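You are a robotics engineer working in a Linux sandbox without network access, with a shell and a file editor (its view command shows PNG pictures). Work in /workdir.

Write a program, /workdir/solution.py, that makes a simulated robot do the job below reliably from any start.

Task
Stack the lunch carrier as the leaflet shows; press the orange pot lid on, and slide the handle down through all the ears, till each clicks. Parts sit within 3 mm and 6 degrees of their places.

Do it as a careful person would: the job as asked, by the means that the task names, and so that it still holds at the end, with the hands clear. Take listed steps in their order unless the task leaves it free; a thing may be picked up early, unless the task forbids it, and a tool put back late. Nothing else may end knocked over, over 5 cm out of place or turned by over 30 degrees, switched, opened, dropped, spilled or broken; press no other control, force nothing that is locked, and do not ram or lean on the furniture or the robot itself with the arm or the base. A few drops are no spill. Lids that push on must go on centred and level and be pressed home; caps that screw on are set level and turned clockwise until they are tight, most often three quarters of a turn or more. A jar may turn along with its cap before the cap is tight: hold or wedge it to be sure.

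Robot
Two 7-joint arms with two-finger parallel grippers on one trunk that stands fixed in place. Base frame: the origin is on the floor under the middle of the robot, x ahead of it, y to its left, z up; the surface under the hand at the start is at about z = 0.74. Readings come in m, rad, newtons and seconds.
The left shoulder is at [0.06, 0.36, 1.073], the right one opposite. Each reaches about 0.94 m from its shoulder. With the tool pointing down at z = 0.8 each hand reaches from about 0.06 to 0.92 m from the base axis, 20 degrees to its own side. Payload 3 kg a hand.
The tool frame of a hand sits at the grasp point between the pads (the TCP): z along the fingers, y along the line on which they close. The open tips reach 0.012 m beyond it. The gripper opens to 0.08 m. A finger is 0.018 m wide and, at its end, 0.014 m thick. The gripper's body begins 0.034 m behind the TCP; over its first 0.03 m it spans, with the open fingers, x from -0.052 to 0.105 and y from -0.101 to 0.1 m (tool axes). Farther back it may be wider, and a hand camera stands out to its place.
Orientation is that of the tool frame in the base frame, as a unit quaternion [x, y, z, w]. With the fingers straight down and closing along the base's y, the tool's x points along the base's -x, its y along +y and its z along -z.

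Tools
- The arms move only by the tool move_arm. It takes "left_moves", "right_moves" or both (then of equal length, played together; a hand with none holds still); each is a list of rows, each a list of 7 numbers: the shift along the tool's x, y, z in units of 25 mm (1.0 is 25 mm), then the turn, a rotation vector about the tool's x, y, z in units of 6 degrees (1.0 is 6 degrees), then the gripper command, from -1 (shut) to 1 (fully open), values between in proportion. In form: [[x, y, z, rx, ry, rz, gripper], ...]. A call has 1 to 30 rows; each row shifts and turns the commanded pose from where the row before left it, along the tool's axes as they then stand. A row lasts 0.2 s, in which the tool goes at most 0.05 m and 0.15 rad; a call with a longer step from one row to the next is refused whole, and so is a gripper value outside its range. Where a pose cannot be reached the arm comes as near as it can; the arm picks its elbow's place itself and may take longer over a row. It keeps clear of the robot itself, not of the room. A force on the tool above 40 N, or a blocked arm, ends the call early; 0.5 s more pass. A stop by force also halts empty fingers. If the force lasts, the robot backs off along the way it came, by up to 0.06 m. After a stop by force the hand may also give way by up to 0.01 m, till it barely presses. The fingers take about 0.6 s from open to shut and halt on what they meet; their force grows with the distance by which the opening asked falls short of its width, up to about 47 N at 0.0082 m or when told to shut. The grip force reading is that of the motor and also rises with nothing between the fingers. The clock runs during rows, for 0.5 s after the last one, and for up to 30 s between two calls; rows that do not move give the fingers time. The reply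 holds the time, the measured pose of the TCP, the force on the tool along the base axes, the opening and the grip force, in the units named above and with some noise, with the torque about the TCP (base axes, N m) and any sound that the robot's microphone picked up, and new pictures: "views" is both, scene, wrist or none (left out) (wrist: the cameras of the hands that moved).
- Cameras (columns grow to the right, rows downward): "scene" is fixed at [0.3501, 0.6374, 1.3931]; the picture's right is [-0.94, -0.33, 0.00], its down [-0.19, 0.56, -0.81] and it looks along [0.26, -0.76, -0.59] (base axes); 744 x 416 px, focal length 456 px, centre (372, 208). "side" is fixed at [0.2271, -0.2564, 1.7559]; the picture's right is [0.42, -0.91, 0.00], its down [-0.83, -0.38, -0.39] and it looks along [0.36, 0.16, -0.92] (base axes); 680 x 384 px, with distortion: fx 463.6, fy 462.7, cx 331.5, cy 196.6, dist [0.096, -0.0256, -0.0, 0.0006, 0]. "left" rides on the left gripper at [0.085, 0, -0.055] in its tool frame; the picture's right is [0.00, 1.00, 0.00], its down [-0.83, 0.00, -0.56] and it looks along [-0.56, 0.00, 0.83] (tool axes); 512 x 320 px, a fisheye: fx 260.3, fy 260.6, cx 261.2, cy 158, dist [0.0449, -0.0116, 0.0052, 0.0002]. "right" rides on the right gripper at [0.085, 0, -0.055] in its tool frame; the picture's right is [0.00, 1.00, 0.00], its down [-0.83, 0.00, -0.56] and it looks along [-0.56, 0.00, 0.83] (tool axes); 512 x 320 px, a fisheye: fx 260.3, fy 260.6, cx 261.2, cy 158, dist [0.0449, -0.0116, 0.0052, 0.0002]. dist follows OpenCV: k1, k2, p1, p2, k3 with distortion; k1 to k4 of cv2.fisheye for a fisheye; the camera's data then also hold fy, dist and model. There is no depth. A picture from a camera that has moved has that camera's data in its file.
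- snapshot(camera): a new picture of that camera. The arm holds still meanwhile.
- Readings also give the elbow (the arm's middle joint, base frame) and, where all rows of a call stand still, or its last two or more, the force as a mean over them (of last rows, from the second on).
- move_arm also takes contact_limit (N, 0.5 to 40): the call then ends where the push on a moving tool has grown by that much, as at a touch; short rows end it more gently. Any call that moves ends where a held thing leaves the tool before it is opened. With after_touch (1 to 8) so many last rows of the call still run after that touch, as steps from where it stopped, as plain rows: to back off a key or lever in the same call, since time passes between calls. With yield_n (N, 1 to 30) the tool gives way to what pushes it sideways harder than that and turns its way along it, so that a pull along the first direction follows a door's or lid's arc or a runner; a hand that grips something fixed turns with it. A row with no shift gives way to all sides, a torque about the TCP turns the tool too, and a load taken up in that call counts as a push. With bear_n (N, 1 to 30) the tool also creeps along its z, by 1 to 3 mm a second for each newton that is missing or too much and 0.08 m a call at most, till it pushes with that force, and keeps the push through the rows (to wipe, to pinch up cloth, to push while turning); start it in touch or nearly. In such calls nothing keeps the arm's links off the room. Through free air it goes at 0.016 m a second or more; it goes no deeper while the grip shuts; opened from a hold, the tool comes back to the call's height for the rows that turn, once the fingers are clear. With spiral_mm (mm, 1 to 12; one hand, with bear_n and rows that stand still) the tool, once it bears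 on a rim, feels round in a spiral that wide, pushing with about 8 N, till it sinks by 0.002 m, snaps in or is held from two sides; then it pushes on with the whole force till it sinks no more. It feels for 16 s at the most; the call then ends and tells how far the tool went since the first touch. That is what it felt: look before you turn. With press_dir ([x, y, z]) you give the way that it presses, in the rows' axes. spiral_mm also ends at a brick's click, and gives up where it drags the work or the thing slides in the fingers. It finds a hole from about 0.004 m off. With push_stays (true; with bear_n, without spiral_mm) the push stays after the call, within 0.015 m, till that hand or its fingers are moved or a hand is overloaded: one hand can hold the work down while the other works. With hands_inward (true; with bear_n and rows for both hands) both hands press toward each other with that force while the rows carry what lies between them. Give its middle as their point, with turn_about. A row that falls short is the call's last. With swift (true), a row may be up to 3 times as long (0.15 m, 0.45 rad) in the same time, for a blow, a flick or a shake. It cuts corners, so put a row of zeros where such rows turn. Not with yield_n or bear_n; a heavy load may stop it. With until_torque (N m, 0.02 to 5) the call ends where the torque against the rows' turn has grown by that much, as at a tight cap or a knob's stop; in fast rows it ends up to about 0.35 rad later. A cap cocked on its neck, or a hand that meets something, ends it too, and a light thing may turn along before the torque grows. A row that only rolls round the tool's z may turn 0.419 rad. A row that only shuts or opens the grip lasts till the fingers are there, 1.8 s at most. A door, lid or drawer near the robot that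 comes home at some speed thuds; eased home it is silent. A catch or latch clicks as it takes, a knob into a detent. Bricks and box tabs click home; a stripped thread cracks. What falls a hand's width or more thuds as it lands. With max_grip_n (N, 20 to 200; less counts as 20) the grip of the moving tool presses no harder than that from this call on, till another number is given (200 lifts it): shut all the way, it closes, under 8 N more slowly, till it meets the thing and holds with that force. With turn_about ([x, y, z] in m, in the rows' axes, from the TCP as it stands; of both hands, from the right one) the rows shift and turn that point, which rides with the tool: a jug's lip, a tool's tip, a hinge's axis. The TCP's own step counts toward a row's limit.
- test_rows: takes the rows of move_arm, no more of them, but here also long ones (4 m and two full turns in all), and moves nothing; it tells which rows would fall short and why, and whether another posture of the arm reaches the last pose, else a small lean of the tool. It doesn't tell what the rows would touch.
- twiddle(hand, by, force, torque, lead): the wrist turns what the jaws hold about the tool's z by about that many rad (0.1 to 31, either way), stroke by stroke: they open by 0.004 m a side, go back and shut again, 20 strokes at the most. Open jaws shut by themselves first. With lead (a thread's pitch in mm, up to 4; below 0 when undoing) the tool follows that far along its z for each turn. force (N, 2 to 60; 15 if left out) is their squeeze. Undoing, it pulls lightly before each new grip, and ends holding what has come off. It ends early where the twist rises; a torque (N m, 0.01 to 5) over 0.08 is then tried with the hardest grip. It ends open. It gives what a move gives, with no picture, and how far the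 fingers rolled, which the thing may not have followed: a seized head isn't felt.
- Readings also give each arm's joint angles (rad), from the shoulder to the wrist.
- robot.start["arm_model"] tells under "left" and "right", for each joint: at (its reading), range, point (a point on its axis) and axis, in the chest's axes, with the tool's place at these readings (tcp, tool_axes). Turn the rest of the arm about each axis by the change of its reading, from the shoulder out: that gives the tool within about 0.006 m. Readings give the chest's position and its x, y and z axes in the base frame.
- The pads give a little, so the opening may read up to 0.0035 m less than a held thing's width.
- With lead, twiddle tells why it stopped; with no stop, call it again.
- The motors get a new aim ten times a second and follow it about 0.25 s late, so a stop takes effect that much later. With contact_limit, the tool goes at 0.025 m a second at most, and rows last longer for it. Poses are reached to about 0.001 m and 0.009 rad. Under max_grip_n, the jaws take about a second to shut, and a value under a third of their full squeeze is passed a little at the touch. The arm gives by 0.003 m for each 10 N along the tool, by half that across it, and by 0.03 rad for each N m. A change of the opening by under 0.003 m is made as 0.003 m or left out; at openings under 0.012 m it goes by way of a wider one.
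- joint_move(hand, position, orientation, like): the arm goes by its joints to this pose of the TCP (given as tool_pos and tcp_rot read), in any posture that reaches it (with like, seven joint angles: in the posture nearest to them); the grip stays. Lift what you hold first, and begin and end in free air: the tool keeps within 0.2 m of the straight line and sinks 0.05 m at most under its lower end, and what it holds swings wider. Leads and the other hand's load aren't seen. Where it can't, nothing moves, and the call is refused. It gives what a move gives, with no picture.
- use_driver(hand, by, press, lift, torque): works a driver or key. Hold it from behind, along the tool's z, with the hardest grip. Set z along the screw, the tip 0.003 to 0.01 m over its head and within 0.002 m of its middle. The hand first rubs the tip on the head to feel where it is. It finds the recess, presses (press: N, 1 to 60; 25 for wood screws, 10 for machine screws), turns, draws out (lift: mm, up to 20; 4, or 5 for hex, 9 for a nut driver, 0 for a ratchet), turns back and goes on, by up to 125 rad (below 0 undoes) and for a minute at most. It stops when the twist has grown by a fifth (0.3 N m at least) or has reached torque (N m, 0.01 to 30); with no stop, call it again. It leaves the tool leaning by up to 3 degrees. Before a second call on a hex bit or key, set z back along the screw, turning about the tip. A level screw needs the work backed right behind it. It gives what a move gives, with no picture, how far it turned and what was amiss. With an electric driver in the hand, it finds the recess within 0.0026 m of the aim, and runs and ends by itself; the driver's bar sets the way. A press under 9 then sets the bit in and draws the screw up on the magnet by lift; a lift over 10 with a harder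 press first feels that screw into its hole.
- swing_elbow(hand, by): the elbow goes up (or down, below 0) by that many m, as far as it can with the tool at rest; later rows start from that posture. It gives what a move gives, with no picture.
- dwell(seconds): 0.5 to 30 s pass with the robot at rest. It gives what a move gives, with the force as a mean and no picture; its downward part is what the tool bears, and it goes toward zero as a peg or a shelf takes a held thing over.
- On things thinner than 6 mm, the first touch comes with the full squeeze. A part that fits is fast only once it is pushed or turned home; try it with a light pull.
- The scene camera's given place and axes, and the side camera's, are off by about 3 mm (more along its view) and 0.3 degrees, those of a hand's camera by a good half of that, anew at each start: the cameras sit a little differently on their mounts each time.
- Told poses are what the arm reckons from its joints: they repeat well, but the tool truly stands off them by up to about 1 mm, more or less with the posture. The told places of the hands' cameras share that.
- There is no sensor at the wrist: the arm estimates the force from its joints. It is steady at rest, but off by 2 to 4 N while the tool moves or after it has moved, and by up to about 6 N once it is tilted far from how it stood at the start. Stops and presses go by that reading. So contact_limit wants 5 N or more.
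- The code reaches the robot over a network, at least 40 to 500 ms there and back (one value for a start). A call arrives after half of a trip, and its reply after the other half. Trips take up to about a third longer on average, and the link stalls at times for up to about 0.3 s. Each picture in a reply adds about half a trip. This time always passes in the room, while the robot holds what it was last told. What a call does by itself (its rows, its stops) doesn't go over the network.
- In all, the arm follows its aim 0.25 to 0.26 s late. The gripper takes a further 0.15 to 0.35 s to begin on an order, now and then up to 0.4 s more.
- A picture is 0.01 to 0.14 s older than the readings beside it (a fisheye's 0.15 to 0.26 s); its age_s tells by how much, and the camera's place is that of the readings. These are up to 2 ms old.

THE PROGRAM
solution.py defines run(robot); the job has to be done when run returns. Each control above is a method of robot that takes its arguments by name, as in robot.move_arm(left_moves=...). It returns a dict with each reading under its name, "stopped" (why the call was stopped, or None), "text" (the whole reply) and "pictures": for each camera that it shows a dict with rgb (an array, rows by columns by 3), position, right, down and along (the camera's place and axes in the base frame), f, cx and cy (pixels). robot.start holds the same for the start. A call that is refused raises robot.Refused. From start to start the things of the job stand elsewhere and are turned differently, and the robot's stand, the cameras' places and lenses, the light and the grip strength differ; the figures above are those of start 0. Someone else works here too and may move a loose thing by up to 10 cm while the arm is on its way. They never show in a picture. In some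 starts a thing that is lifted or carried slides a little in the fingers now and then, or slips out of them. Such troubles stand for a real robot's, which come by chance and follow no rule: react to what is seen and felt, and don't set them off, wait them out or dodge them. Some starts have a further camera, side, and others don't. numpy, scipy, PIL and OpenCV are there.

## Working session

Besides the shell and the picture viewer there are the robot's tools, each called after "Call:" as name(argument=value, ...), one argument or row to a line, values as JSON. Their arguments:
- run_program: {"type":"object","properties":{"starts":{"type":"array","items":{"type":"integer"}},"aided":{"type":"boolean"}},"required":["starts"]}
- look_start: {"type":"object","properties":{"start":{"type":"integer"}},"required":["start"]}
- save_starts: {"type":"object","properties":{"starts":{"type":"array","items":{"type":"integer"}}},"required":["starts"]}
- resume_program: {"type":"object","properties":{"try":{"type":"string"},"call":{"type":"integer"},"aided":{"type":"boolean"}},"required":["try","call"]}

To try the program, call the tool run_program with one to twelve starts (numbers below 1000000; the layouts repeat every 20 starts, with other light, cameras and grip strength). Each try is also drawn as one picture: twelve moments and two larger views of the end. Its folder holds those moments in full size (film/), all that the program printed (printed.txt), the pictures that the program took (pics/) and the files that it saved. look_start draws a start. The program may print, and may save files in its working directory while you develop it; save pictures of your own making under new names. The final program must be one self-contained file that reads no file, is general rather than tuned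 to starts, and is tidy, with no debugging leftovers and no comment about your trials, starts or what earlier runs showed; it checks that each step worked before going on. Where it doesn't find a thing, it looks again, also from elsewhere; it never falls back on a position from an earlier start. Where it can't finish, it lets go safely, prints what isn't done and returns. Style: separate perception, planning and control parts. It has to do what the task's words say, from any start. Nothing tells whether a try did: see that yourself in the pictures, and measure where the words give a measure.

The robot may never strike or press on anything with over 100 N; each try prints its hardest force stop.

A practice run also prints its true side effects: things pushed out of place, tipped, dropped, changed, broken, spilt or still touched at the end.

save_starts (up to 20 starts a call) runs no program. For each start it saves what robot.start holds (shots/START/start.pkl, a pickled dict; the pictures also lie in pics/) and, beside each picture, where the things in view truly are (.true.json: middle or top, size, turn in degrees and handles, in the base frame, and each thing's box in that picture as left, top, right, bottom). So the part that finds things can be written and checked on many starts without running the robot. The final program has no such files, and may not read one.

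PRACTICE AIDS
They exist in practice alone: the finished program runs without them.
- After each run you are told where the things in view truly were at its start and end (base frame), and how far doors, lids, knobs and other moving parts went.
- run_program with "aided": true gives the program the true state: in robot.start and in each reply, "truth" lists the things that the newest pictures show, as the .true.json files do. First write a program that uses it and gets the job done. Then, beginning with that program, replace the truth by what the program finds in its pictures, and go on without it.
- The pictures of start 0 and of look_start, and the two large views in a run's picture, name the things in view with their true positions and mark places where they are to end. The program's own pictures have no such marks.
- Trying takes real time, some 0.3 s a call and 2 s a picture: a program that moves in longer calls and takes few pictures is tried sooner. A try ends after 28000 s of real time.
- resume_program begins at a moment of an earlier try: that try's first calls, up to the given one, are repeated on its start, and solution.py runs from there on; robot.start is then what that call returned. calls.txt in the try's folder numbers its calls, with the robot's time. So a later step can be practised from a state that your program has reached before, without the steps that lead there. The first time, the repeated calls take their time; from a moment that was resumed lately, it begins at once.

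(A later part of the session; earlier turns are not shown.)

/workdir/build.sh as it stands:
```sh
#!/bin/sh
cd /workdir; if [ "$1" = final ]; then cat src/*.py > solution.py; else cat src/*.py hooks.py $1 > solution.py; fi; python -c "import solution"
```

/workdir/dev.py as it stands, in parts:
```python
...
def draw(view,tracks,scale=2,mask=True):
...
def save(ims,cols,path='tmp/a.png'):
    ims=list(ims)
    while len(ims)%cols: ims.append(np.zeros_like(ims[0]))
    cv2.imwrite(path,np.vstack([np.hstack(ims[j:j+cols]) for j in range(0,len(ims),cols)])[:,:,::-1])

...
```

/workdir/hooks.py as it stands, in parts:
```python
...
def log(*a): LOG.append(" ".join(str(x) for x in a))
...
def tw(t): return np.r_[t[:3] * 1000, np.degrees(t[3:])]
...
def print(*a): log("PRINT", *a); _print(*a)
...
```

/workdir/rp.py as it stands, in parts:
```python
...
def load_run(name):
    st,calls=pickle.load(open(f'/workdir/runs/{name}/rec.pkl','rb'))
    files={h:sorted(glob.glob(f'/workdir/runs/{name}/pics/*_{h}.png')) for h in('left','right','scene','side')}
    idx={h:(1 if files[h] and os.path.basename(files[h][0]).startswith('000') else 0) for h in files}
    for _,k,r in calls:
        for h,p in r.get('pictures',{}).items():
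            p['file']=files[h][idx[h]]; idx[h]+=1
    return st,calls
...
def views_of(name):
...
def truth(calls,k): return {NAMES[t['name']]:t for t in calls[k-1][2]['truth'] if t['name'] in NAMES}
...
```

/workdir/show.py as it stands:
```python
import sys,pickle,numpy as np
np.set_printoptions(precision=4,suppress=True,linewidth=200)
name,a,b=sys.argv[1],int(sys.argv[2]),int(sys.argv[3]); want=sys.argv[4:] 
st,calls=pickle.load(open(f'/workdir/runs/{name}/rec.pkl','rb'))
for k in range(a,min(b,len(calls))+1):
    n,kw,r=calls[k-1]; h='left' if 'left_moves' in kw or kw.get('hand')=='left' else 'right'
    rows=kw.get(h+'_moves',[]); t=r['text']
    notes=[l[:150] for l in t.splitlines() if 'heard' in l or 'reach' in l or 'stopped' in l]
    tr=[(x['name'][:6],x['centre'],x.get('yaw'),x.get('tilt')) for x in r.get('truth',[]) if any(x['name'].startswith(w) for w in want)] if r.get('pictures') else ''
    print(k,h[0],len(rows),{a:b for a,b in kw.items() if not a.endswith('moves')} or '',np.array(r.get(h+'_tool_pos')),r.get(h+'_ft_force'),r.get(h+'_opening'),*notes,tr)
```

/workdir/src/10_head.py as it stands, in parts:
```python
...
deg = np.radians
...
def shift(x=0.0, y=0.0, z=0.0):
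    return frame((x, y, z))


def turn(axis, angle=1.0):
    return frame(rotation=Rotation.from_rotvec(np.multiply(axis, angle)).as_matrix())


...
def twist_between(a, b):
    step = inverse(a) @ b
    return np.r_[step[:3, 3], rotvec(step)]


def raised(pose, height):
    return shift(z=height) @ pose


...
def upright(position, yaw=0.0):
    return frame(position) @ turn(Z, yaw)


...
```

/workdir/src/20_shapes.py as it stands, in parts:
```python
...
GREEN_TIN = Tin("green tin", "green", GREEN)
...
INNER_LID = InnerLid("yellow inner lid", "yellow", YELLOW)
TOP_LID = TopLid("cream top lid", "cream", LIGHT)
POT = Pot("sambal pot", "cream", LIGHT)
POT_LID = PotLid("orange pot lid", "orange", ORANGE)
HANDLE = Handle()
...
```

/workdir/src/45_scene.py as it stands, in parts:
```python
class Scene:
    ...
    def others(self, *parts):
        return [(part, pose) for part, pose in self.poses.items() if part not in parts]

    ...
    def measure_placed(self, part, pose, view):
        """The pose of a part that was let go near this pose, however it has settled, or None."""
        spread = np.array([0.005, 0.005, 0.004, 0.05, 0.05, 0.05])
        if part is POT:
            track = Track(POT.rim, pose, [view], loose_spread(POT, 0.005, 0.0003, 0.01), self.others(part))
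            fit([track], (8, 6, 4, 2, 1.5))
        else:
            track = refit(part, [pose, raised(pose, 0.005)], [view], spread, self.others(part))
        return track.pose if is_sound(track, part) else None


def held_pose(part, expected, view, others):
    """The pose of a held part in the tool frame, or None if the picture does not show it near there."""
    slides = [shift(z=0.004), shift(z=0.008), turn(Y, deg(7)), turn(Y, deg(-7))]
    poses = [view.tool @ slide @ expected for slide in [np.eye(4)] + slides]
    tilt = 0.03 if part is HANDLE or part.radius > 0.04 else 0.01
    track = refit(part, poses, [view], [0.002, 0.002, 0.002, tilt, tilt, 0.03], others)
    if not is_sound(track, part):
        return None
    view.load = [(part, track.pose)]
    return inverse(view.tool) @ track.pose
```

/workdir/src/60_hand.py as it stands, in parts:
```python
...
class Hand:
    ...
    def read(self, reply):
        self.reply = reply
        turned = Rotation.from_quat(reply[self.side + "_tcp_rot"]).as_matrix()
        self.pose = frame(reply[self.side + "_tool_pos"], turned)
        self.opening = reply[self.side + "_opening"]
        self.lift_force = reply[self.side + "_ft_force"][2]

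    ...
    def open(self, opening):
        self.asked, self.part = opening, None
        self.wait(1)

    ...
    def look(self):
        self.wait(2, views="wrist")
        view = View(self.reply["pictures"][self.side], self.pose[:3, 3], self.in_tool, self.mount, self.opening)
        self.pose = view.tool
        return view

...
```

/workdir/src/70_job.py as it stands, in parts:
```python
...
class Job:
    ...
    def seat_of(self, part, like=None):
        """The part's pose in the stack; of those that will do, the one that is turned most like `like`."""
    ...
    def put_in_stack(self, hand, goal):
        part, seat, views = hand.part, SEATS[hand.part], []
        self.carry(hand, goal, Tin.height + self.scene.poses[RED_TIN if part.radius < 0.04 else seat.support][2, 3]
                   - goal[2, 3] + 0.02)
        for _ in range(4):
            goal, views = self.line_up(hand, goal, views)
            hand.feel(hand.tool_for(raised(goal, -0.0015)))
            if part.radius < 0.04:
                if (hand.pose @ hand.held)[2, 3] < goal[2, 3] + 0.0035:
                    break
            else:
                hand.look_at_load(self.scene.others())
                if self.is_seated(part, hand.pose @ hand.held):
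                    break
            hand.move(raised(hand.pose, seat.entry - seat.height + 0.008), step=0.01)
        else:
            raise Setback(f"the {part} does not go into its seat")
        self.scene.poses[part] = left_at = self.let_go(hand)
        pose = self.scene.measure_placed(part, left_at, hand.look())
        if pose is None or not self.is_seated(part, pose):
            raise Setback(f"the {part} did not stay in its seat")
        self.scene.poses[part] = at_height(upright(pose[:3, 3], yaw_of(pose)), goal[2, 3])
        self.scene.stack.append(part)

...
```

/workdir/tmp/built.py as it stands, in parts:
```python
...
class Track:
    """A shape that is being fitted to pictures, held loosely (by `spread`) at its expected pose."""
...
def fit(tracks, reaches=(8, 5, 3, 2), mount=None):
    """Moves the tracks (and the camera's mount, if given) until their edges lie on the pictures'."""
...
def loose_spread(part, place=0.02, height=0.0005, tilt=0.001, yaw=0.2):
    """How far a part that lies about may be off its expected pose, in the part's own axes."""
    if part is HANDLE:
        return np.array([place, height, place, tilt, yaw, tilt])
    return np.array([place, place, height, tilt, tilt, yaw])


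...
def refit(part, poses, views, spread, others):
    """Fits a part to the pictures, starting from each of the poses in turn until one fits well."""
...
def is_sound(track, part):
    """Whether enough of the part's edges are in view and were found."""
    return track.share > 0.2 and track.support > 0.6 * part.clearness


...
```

Call:
run_program(
  starts=[6],
  aided=true,
)

```text
start 6: the program ran to its end; ended at 586 s after 240 calls; force stops 0; side effects: none; picture: runs/016_start6/film.png
truly, at the start (base frame, m): cream rice tin middle [0.71, -0.149, 0.779], turned 99.0 degrees; green vegetable tin middle [0.679, 0.015, 0.779], turned -89.0 degrees; yellow inner lid middle [0.676, 0.17, 0.761], turned -89.0 degrees; red tempeh tin middle [0.519, 0.012, 0.779], turned -89.0 degrees; sambal pot middle [0.493, -0.111, 0.766], turned -61.0 degrees; cream top lid middle [0.536, 0.233, 0.768], turned 99.0 degrees; orange pot lid middle [0.587, -0.239, 0.757], turned 140.0 degrees; strap handle middle [0.613, -0.416, 0.76], turned -89.0 degrees; grey work board middle [0.598, -0.186, 0.746], turned -89.0 degrees; lunch carrier leaflet middle [0.956, 0.05, 0.873], turned -99.0 degrees
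truly, at the end (base frame, m): cream rice tin middle [0.708, -0.151, 0.779], turned 175.0 degrees; green vegetable tin middle [0.708, -0.15, 0.827], turned 175.0 degrees; yellow inner lid middle [0.709, -0.15, 0.836], turned -64.0 degrees; red tempeh tin middle [0.519, 0.012, 0.779], turned -89.0 degrees; sambal pot middle [0.493, -0.111, 0.766], turned -61.0 degrees; cream top lid middle [0.536, 0.233, 0.768], turned 99.0 degrees; orange pot lid middle [0.587, -0.239, 0.757], turned 140.0 degrees; strap handle middle [0.613, -0.416, 0.76], turned -89.0 degrees; grey work board middle [0.598, -0.186, 0.746], turned -89.0 degrees; lunch carrier leaflet middle [0.956, 0.05, 0.873], turned -99.0 degrees
Looking again: the yellow inner lid did not stay in its seat.
Looking again: not found: yellow inner lid.
Looking again: not found: yellow inner lid.
Looking again: not found: yellow inner lid.
EXC Setback('not found: yellow inner lid') at call 240
```

```bash
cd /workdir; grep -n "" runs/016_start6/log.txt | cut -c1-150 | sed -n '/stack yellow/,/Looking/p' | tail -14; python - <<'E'
from rp import *
st,calls=load_run('016_start6')
ks=[k+1 for k,c in enumerate(calls) if c[2].get('pictures')]
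print(ks)
E
```

```text
62:     fit #86 yellow inner lid sup 0.98 sh 0.74 d [-0.2 -0.3  0.2  0.1  0.2 -0. ] z 776.8
63:#86 put_in_stack right
64:     fit #89 yellow inner lid sup 0.98 sh 0.74 d [-0.1  0.1 -0.1 -0.2  0.1  0. ] z 874.3
65:     fit #89 green tin sup 0.59 sh 0.45 d [0.  0.9 0.  0.  0.  0.4] z 799.8
66:   miss [ 0.5  0.9 15.6 -0.3  0.3 -0.4]
67:     fit #91 yellow inner lid sup 0.98 sh 0.74 d [-0.  0.  0. -0.  0.  0.] z 858.8
68:     fit #91 green tin sup 0.58 sh 0.46 d [ 0.  -0.1  0.   0.  -0.  -0.1] z 799.8
69:   miss [ 0.3  0.1 -0.  -0.3 -0.2  0.2]
70:   feel #92 False [-0.3  0.1 -1.6 -0.2 -0.2 -0.2] F [-0.2, 0.0, 4.1]
71:     fit #93 yellow inner lid sup 0.60 sh 0.44 d [ 0.2 -0.2 -0.6 -0.  -0.   0. ] z 826.3
72:   seated? True [ 0.7 -0.2 -0.5  0.1 -0.2 -0. ]
73:     fit #96 yellow inner lid sup 0.60 sh 1.00 d [ 5.  -1.6 -1.9  0.8  3.7 -0. ] z 824.3
74:   seated? False [ 5.7 -1.7 -2.4  1.   3.5  0. ]
75:PRINT Looking again: the yellow inner lid did not stay in its seat.
[4, 6, 8, 10, 13, 15, 21, 25, 29, 31, 33, 39, 42, 44, 46, 48, 50, 53, 57, 59, 65, 69, 73, 78, 80, 86, 89, 91, 93, 96, 102, 104, 106, 108, 114, 116, 118, 120, 126, 128, 130, 132, 138, 140, 142, 144, 150, 152, 154, 156, 162, 164, 166, 168, 174, 176, 178, 180, 186, 188, 190, 192, 198, 200, 202, 204, 210, 212, 214, 216, 222, 224, 226, 228, 234, 236, 238, 240]
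```

```bash
cd /workdir && python - <<'E'
from rp import *
calls,view=views_of('016_start6')
ims=[]
for k in (93,96):
    v=view(k); g=upright([0.708,-0.150,0.800],deg(175))
    t=Track(INNER_LID.outline,raised(g,0.027),[v],loose_spread(INNER_LID),[(GREEN_TIN,g)])
    ims.append(draw(v,[t],2)[:,150:850]); 
save(ims,2)
E
```

```text
(no output)
```

View /workdir/tmp/a.png

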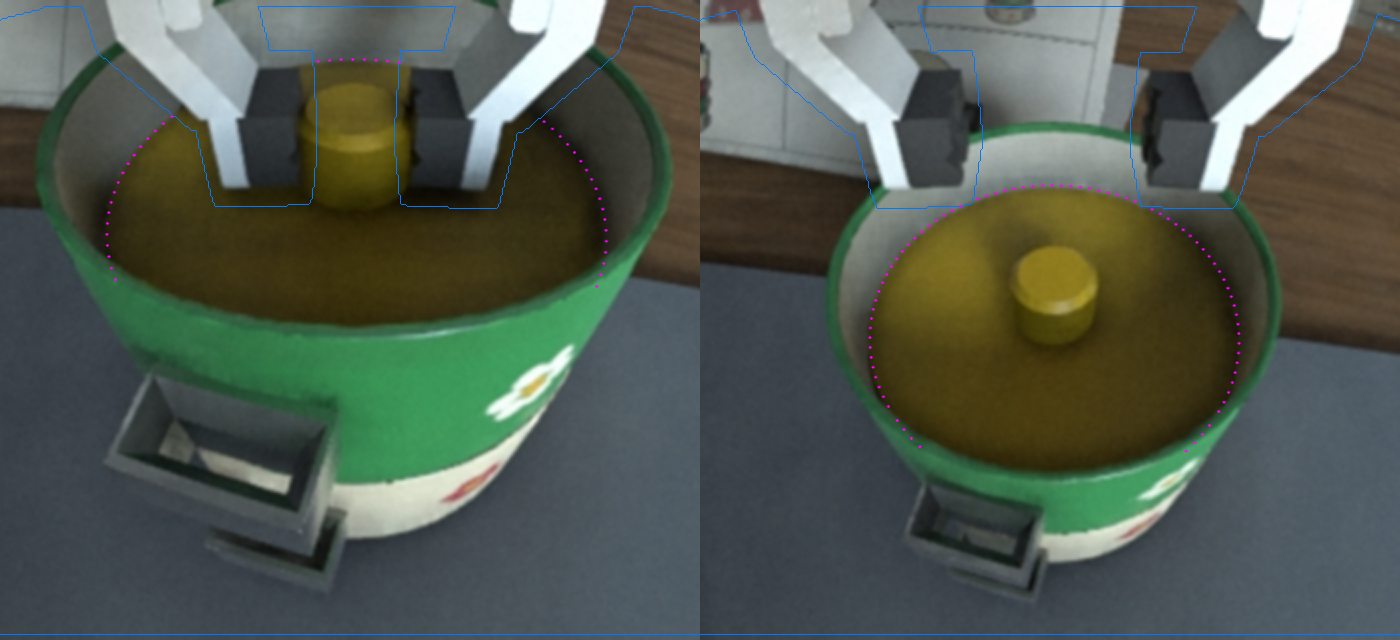

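```bash
cd /workdir
python - <<'E'
p='src/45_scene.py'; s=open(p).read()
a=s.index('        spread = np.array([0.005, 0.005, 0.004, 0.05, 0.05, 0.05])'); b=s.index('def held_pose')
s=s[:a]+'''        if part in (INNER_LID, POT, POT_LID):
            track = Track(POT.rim if part is POT else part.outline, pose, [view], loose_spread(POT, 0.001, 0.0003, 0.01), self.others(part))
            fit([track], (5, 3, 2, 1.5))
            log("     inner", part, track.support, track.share, tw(twist_between(pose, track.pose)))
            return track.pose if track.support > 0.35 else None
        spread = np.array([0.005, 0.005, 0.004, 0.05, 0.05, 0.05])
        track = refit(part, [pose, raised(pose, 0.005)], [view], spread, self.others(part))
        return track.pose if is_sound(track, part) else None


'''+s[b:]
open(p,'w').write(s)
p='src/70_job.py'; s=open(p).read()
s=s.replace('''            if part.radius < 0.04:
                if (hand''','''            if part in (INNER_LID, POT, POT_LID):
                if (hand''')
s=s.replace("self.scene.measure_placed(part, left_at, hand.look())","self.scene.measure_placed(part, self.seat_of(part, left_at), hand.look())")
open(p,'w').write(s)
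E
./build.sh
```

```text
(no output)
```

Call:
run_program(
  starts=[8,9],
  aided=true,
)

```text
start 8: the program ran to its end; ended at 407 s after 240 calls; force stops 1, the hardest at 40 N; side effects: none; picture: runs/017_start8/film.png
truly, at the start (base frame, m): cream rice tin middle [0.659, -0.145, 0.779], turned 174.0 degrees; green vegetable tin middle [0.635, 0.121, 0.779], turned -91.0 degrees; yellow inner lid middle [0.637, 0.276, 0.761], turned -91.0 degrees; red tempeh tin middle [0.437, 0.055, 0.779], turned 7.0 degrees; sambal pot middle [0.449, -0.047, 0.766], turned -91.0 degrees; cream top lid middle [0.46, 0.297, 0.768], turned -167.0 degrees; orange pot lid middle [0.471, -0.132, 0.757], turned 61.0 degrees; strap handle middle [0.556, -0.308, 0.76], turned -91.0 degrees; grey work board middle [0.548, -0.078, 0.746], turned -91.0 degrees; lunch carrier leaflet middle [0.899, 0.141, 0.873], turned -97.0 degrees
truly, at the end (base frame, m): cream rice tin middle [0.658, -0.145, 0.779], turned 175.0 degrees; green vegetable tin middle [0.658, -0.146, 0.827], turned 176.0 degrees; yellow inner lid middle [0.658, -0.147, 0.836], turned -110.0 degrees; red tempeh tin middle [0.658, -0.147, 0.875], turned -4.0 degrees; sambal pot middle [0.658, -0.147, 0.868], turned -126.0 degrees; cream top lid middle [0.658, -0.148, 0.912], turned 175.0 degrees; orange pot lid middle [0.658, -0.147, 0.88], turned 56.0 degrees; strap handle middle [0.658, -0.145, 0.877], turned 176.0 degrees
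Looking again: the cream top lid slipped out of the fingers.

start 9: the program ran to its end; ended at 396 s after 252 calls; force stops 1, the hardest at 40 N; side effects: none; picture: runs/017_start9/film.png
truly, at the start (base frame, m): cream rice tin middle [0.602, -0.276, 0.779], turned -105.0 degrees; green vegetable tin middle [0.635, -0.03, 0.779], turned -90.0 degrees; yellow inner lid middle [0.669, 0.13, 0.761], turned 119.0 degrees; red tempeh tin middle [0.441, -0.054, 0.779], turned 135.0 degrees; sambal pot middle [0.45, -0.2, 0.766], turned -90.0 degrees; cream top lid middle [0.456, 0.194, 0.768], turned -9.0 degrees; orange pot lid middle [0.45, -0.29, 0.757], turned -90.0 degrees; strap handle middle [0.56, -0.46, 0.76], turned -90.0 degrees; grey work board middle [0.55, -0.23, 0.746], turned -90.0 degrees; lunch carrier leaflet middle [0.881, 0.018, 0.873], turned -96.0 degrees
truly, at the end (base frame, m): cream rice tin middle [0.595, -0.282, 0.779], turned -178.0 degrees; green vegetable tin middle [0.596, -0.283, 0.827], turned -176.0 degrees; yellow inner lid middle [0.596, -0.283, 0.836], turned 122.0 degrees; red tempeh tin middle [0.596, -0.283, 0.875], turned -177.0 degrees; sambal pot middle [0.596, -0.284, 0.868], turned -72.0 degrees; cream top lid middle [0.597, -0.283, 0.912], turned -18.0 degrees; orange pot lid middle [0.596, -0.284, 0.88], turned -86.0 degrees; strap handle middle [0.595, -0.282, 0.877], turned -177.0 degrees
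```

```bash
cd /workdir && for s in 8 9; do grep -v "miss\|fit #.*tin" runs/017_start$s/log.txt | cut -c1-130 | sed -n '/fit_handle/,$p'; done; python show.py 017_start9 222 252 strap | cut -c1-230
```

```text
#194 fit_handle
     fit #197 handle sup 0.74 sh 1.00 d [-4.  -2.7 -0.1  0.3 -1.3 -0.2] z 756.6
#197 take right handle
     fit #199 handle sup 0.70 sh 0.94 d [ 0.  -2.3 -0.4  0.4  0.1 -0.3] z 756.9
   #201 stopped in row 7 (right hand): the force on the tool passed its limit 
   feel #201 True [ 0.4 -0.1 -1.6  0.2 -0.1  0.4] F [-0.1, -1.5, -1.5]
   shut 0.0024 27.7
     fit #205 handle sup 0.74 sh 0.56 d [-1.6  0.2 -1.1 -1.   0.9 -1.4] z 781.2
     fit #208 handle sup 0.70 sh 0.57 d [ 0.   0.1  0.1 -0.3  0.4  0.2] z 1142.0
held [-1.6 -1.2 -0.9 -1.4  1.6 -1.4]
     fit #211 handle sup 0.76 sh 0.59 d [ 0.1  0.2 -0.2  0.4 -0.7  0. ] z 1101.5
held [-1.5 -1.  -1.1 -0.9  0.8 -1.4]
   feel #216 False [-0.4  0.6 -0.9  0.3 -0.1 -0.7] F [-0.4, -0.1, -0.8]
#225 press right
   shut 0.0 19.0
   #229 stopped in row 15 (right hand): the force on the tool changed by as mu
   feel #229 True [ -0.2   0.6 -32.8  -0.   -0.3  -0.1] F [-0.4, -1.1, 3.0]
touch 0.9905 3.0 False
push [-0.3  0.1  0.2  0.   0.   0. ] [-0.9, -1.8, 7.4] False None
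push [-0.5  0.1  0.1  0.1  0.2 -0. ] [-0.7, -2.1, 11.3] False None
push [-0.5  0.1  0.2  0.   0.1  0. ] [-1.0, -2.1, 15.2] False None
   #233 None heard: snap
push [-0.2  0.3  1.2 -0.1  0.   0. ] [-0.2, -1.3, 19.9] True None
push [-0.2  0.3  1.1 -0.1  0.   0. ] [-1.7, -1.5, 26.3] True None
push [-0.2  0.2  1.1 -0.2 -0.1  0. ] [-0.8, -1.1, 31.2] True None
push [-0.2  0.2  1.2 -0.4 -0.2  0. ] [-1.5, -1.2, 36.3] True None
#206 fit_handle
     fit #209 handle sup 0.74 sh 1.00 d [-4.9 -3.3  1.5  0.  -0.3 -0.2] z 756.1
#209 take right handle
     fit #211 handle sup 0.65 sh 0.95 d [ 0.3 -3.5 -1.   0.  -0.  -0. ] z 755.8
   #213 stopped in row 7 (right hand): the force on the tool passed its limit 
   feel #213 True [-0.3 -0.4 -2.6  0.2  0.   0.1] F [1.0, 2.7, 1.4]
   shut 0.0023 34.0
     fit #217 handle sup 0.68 sh 0.59 d [-1.   0.4 -1.   0.6  0.9 -1. ] z 781.4
     fit #220 handle sup 0.70 sh 0.59 d [ 1.1  1.6  1.1 -0.5 -1.1  0.3] z 1142.9
held [-0.2 -0.2  0.7 -0.  -0.  -0.9]
     fit #223 handle sup 0.63 sh 0.59 d [-0.2  0.1 -4.5  0.1  0.  -0.1] z 1097.7
held [-0.4 -0.1 -3.8  0.1  0.  -1. ]
   feel #228 False [-0.9  0.1  1.2 -0.3 -0.1 -0. ] F [1.9, 8.8, 2.8]
#237 press right
   shut 0.0 24.2
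   #241 stopped in row 15 (right hand): the force on the tool changed by as mu
   feel #241 True [ -0.1  -0.3 -32.5   0.1  -0.1  -0.1] F [-0.8, 3.0, 2.7]
touch 0.9904 2.7 False
push [-0.4  0.1  0.1 -0.  -0.1  0. ] [-1.5, 2.8, 8.1] False None
push [-0.2  0.1  0.3 -0.  -0.1  0. ] [0.3, 2.4, 13.3] False None
push [-0.5  0.2  0.4 -0.  -0.2  0. ] [-0.8, 2.3, 19.1] False None
push [-0.4  0.2  0.5 -0.1 -0.3  0. ] [-0.2, 2.2, 24.5] False None
   #246 None heard: snap
push [-0.1  0.   1.2 -0.1 -0.3  0. ] [-2.3, 1.8, 28.2] True None
push [-0.2  0.1  1.2 -0.1 -0.3  0. ] [-3.6, 1.6, 34.2] True None
push [-0.4  0.1  1.2 -0.1 -0.3  0. ] [-5.4, 1.2, 40.3] True None
222 r 2  [ 0.5355 -0.2805  1.0772] [0.7, 6.7, 1.7] 0.0023 
223 r 2 {'views': 'wrist'} [ 0.5356 -0.2804  1.0773] [1.1, 6.8, 1.3] 0.0023 [('strap ', [0.599, -0.282, 1.009], 175.0, 0)]
224 r 1  [ 0.5365 -0.2792  1.0814] [0.1, 7.4, 1.9] 0.0023 
225 r 2 {'views': 'wrist'} [ 0.5365 -0.2792  1.0813] [0.1, 7.4, 1.9] 0.0023 [('strap ', [0.6, -0.28, 1.012], 175.0, 0)]
226 l 17  [ 0.5008 -0.0978  0.91  ] [0.2, 0.0, 0.1] 0.0357 
227 l 2 {'views': 'wrist'} [ 0.5004 -0.0978  0.9097] [0.0, -1.0, 1.4] 0.0357 [('strap ', [0.599, -0.281, 1.012], 175.0, 0)]
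228 r 23 {'contact_limit': 8} [ 0.5361 -0.2787  0.9688] [1.9, 8.8, 2.8] 0.0023 
229 l 2 {'views': 'wrist'} [ 0.5004 -0.0979  0.9097] [-0.3, -0.5, -0.3] 0.0357 [('strap ', [0.599, -0.28, 0.9], 175.0, 0)]
230 r 1  [ 0.5364 -0.28    0.9685] [1.0, 7.5, 1.9] 0.0304 
231 l 2 {'views': 'wrist'} [ 0.5004 -0.0979  0.9097] [-0.4, -0.5, -0.2] 0.0357 [('strap ', [0.603, -0.281, 0.887], 175.0, 2)]
232 l 3  [ 0.501  -0.098   1.0209] [0.2, -1.8, 0.6] 0.0357 
233 l 17  [0.38   0.5298 1.0848] [-1.6, -0.7, 0.1] 0.0357 
234 r 5  [ 0.5293 -0.3491  0.9681] [1.6, 7.1, 2.1] 0.0304 
235 r 3  [ 0.5298 -0.349   1.0524] [1.5, 7.1, 2.9] 0.0304 
236 r 18  [ 0.5982 -0.2793  1.0417] [-0.1, 2.1, 2.3] 0.0304 
237 r 2 {'views': 'wrist'} [ 0.5982 -0.2794  1.0416] [0.0, 2.1, 2.3] 0.0304 [('strap ', [0.595, -0.282, 0.878], -177.0, 0)]
238 r 1 {'max_grip_n': 200} [ 0.5982 -0.2794  1.0417] [-0.1, 2.1, 2.3] 0.0 
239 r 1  [ 0.5997 -0.2788  1.0201] [-0.5, 3.7, 2.7] 0.0 
240 r 1  [ 0.5986 -0.2795  1.0156] [-0.1, 1.6, 1.9] 0.0 
241 r 29 {'contact_limit': 6} [ 0.5991 -0.2797  0.9904] [-0.8, 3.0, 2.7] 0.0 stopped in row 15 (right hand): the force on the tool changed by as much as was asked; the commanded pose now lies on the row's line, as far along as  
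242 r 3  [ 0.5995 -0.2796  0.9903] [-1.5, 2.8, 8.1] 0.0 
243 r 3  [ 0.5993 -0.2796  0.9901] [0.3, 2.4, 13.3] 0.0 
244 r 3  [ 0.5996 -0.2795  0.99  ] [-0.8, 2.3, 19.1] 0.0 
245 r 3  [ 0.5995 -0.2795  0.9899] [-0.2, 2.2, 24.5] 0.0 
246 r 3  [ 0.5992 -0.2797  0.9892] [-2.3, 1.8, 28.2] 0.0 heard: snap 
247 r 3  [ 0.5993 -0.2796  0.9892] [-3.6, 1.6, 34.2] 0.0 
248 r 3  [ 0.5995 -0.2796  0.9892] [-5.4, 1.2, 40.3] 0.0 
249 r 4  [ 0.5992 -0.2797  0.9893] [-0.3, 2.7, 2.9] 0.0 
250 r 4  [ 0.5988 -0.2802  1.0391] [0.7, 3.8, 2.5] 0.0 
251 r 2 {'views': 'wrist'} [ 0.5988 -0.2801  1.039 ] [0.5, 3.8, 2.1] 0.0 [('strap ', [0.595, -0.282, 0.877], -177.0, 0)]
252 r 9  [ 0.3784 -0.5291  1.0822] [0.9, 4.0, 1.7] 0.0 
```

View /workdir/runs/017_start9/film.png

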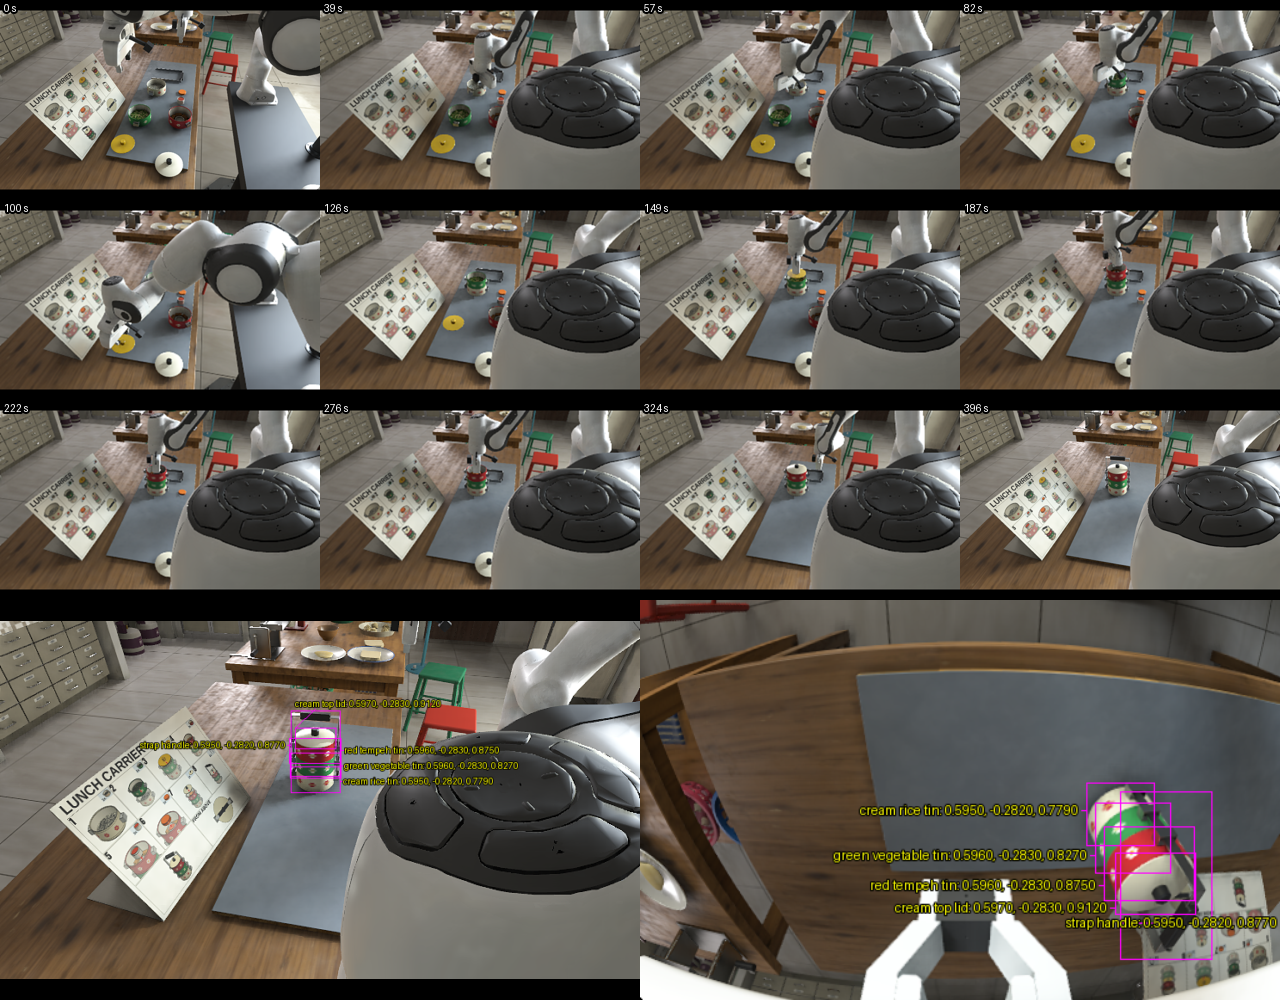

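```bash
cd /workdir
cp -r src tmp/src_017; grep -n -B6 -A12 "slipped" runs/017_start8/log.txt | cut -c1-140; python show.py 017_start9 205 208 cream red | cut -c1-330;  python show.py 017_start9 229 237 cream red | grep views | cut -c1-330
```

```text
134-     fit #146 cream top lid sup 0.99 sh 0.96 d [-0.2 -0.   0.2  0.  -0.  -0. ] z 752.3
135-   feel #148 False [ 0.1  0.  -0.6  0.1  0.3 -0.1] F [0.5, -0.5, -0.4]
136-   shut 0.0207 27.6
137-     fit #152 cream top lid sup 0.87 sh 0.66 d [-0.2  0.  -0.2  0.1 -0.1 -0. ] z 776.6
138-#152 put_in_stack right
139-   #154 stopped in row 6 (right hand): the held thing left the tool; the comma heard: thud
140:PRINT Looking again: the cream top lid slipped out of the fingers.
141-#156 survey
142-     fit #166 red tin sup 0.79 sh 1.00 d [ 1.3  0.1 -1.9  0.  -0.   0.8] z 846.3
143-   found level 751.7 missing []
144-#166 stack cream top lid
145-     fit #170 cream top lid sup 0.99 sh 1.00 d [-0.2 -0.7  0.4 -0.9 -1.9 -0. ] z 752.1
146-#170 take right cream top lid
147-     fit #172 cream top lid sup 0.99 sh 0.95 d [ 0.  -0.1 -0.   0.  -0.  -0. ] z 752.1
148-   feel #174 False [ 0.2  0.3 -0.5  0.1 -0.3 -0.1] F [0.5, 0.1, 2.1]
149-   shut 0.021 27.9
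150-     fit #178 cream top lid sup 0.86 sh 0.68 d [-0.6  0.2  0.1  0.2 -0.2  0. ] z 777.0
151-#178 put_in_stack right
152-     fit #181 cream top lid sup 0.78 sh 0.68 d [ 0.  -0.   0.1  0.1 -0.2  0. ] z 923.0
205 r 4  [ 0.5994 -0.2791  0.9762] [0.4, 2.7, 2.2] 0.0357 
206 r 2 {'views': 'wrist'} [ 0.5993 -0.279   0.9762] [0.4, 2.8, 2.6] 0.0357 [('cream ', [0.601, -0.279, 0.779], 174.0, 0), ('red te', [0.6, -0.279, 0.875], 174.0, 0), ('cream ', [0.6, -0.279, 0.912], -27.0, 0)]
207 r 7  [ 0.4951 -0.5225  0.96  ] [1.0, 3.4, 1.6] 0.0198 
208 r 4  [ 0.4953 -0.5242  0.8346] [-0.6, 2.0, 2.2] 0.0198 
229 l 2 {'views': 'wrist'} [ 0.5004 -0.0979  0.9097] [-0.3, -0.5, -0.3] 0.0357 [('cream ', [0.601, -0.279, 0.779], 174.0, 0), ('red te', [0.6, -0.28, 0.875], 175.0, 0), ('cream ', [0.6, -0.28, 0.912], -26.0, 0)]
231 l 2 {'views': 'wrist'} [ 0.5004 -0.0979  0.9097] [-0.4, -0.5, -0.2] 0.0357 [('cream ', [0.601, -0.279, 0.779], 174.0, 0), ('red te', [0.602, -0.28, 0.875], 175.0, 0), ('cream ', [0.602, -0.28, 0.912], -26.0, 0)]
237 r 2 {'views': 'wrist'} [ 0.5982 -0.2794  1.0416] [0.0, 2.1, 2.3] 0.0304 [('cream ', [0.595, -0.282, 0.779], -178.0, 0), ('red te', [0.596, -0.283, 0.875], -177.0, 0), ('cream ', [0.596, -0.284, 0.912], -17.0, 0)]
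```

```bash
cd /workdir && python show.py 017_start8 150 156 zzz | cut -c1-200; python - <<'E'
from rp import *
st,calls=load_run('017_start8')
for k in (152,170): print(truth(calls,k)[TOP_LID])
print([l for l in calls[153][2]['text'].splitlines() if 'stopped' in l or 'heard' in l])
for k in (153,154): print(np.array(calls[k-1][1]['right_moves'])[[0,-1]], len(calls[k-1][1]['right_moves']))
st,calls=load_run('017_start9')
print([l for l in calls[212][2]['text'].splitlines() if 'stopped' in l or 'heard' in l])
print([l for l in calls[240][2]['text'].splitlines() if 'stopped' in l or 'heard' in l])
calls,view=views_of('017_start9')
ims=[]
for k in (209,211,220,227):
    v=view(k); t=truth(calls,k)[HANDLE]; print(t)
    if k<215: pose=upright([*t['centre'][:2],0.7595],deg(t['yaw']))@turn(X,np.pi/2)@shift(z=0.0915)
    else: pose=upright(t['centre'],deg(t['yaw']))@shift(z=0.0915)
    tr=Track(HANDLE.edges,pose,[v],None)
    ims.append(draw(v,[tr],1.5 if 0 else 2,mask=False)[:,150:900])
save(ims,2)
E
```

```text
150 r 2  [0.4595 0.2961 0.7829] [0.3, -0.8, 0.1] 0.0207 
151 r 3  [0.4588 0.2967 0.8078] [-2.0, 1.4, -2.8] 0.0207 
152 r 2 {'views': 'wrist'} [0.4588 0.2967 0.8074] [-2.1, 1.3, -3.0] 0.0207 []
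153 r 6  [0.4593 0.2964 0.9531] [-1.3, -0.1, -0.3] 0.0207 
154 r 20  [0.5158 0.1673 0.954 ] [0.4, 0.4, -0.3] 0.0 heard: thud stopped in row 6 (right hand): the held thing left the tool; the commanded pose is now the measured one 
155 r 2  [0.5157 0.1674 1.0194] [-0.8, -0.6, -0.6] 0.0 
156 r 18  [ 0.3814 -0.5303  1.0807] [0.9, -0.5, 0.1] 0.0 
{'name': 'cream top lid', 'centre': [0.46, 0.297, 0.793], 'size': [0.11, 0.11, 0.033], 'yaw': -167.0, 'tilt': 0, 'foot_top_z': [0.776, 0.81]}
{'name': 'cream top lid', 'centre': [0.507, 0.196, 0.768], 'size': [0.11, 0.11, 0.033], 'yaw': -167.0, 'tilt': 0, 'foot_top_z': [0.752, 0.785]}
['heard: thud', 'stopped in row 6 (right hand): the held thing left the tool; the commanded pose is now the measured one']
[[-0.   -0.01 -0.97  0.    0.    0.   -1.  ]
 [-0.   -0.01 -0.97  0.    0.    0.   -1.  ]] 6
[[ 0.1  -0.96  0.   -0.    0.01  0.18 -1.  ]
 [-0.23 -0.94  0.   -0.    0.01  0.18 -1.  ]] 20
['stopped in row 7 (right hand): the force on the tool passed its limit at 40 N (the readings are from after the stop); the commanded pose is now the measured one']
["stopped in row 15 (right hand): the force on the tool changed by as much as was asked; the commanded pose now lies on the row's line, as far along as the tool got"]
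{'name': 'strap handle', 'centre': [0.56, -0.46, 0.76], 'size': [0.128, 0.015, 0.201], 'yaw': -90.0, 'tilt': 90, 'foot_top_z': [0.752, 0.767]}
{'name': 'strap handle', 'centre': [0.56, -0.46, 0.76], 'size': [0.128, 0.015, 0.201], 'yaw': -90.0, 'tilt': 90, 'foot_top_z': [0.752, 0.767]}
{'name': 'strap handle', 'centre': [0.557, -0.519, 1.054], 'size': [0.128, 0.015, 0.201], 'yaw': 175.0, 'tilt': 1, 'foot_top_z': [0.952, 1.155]}
{'name': 'strap handle', 'centre': [0.599, -0.281, 1.012], 'size': [0.128, 0.015, 0.201], 'yaw': 175.0, 'tilt': 0, 'foot_top_z': [0.912, 1.113]}
```

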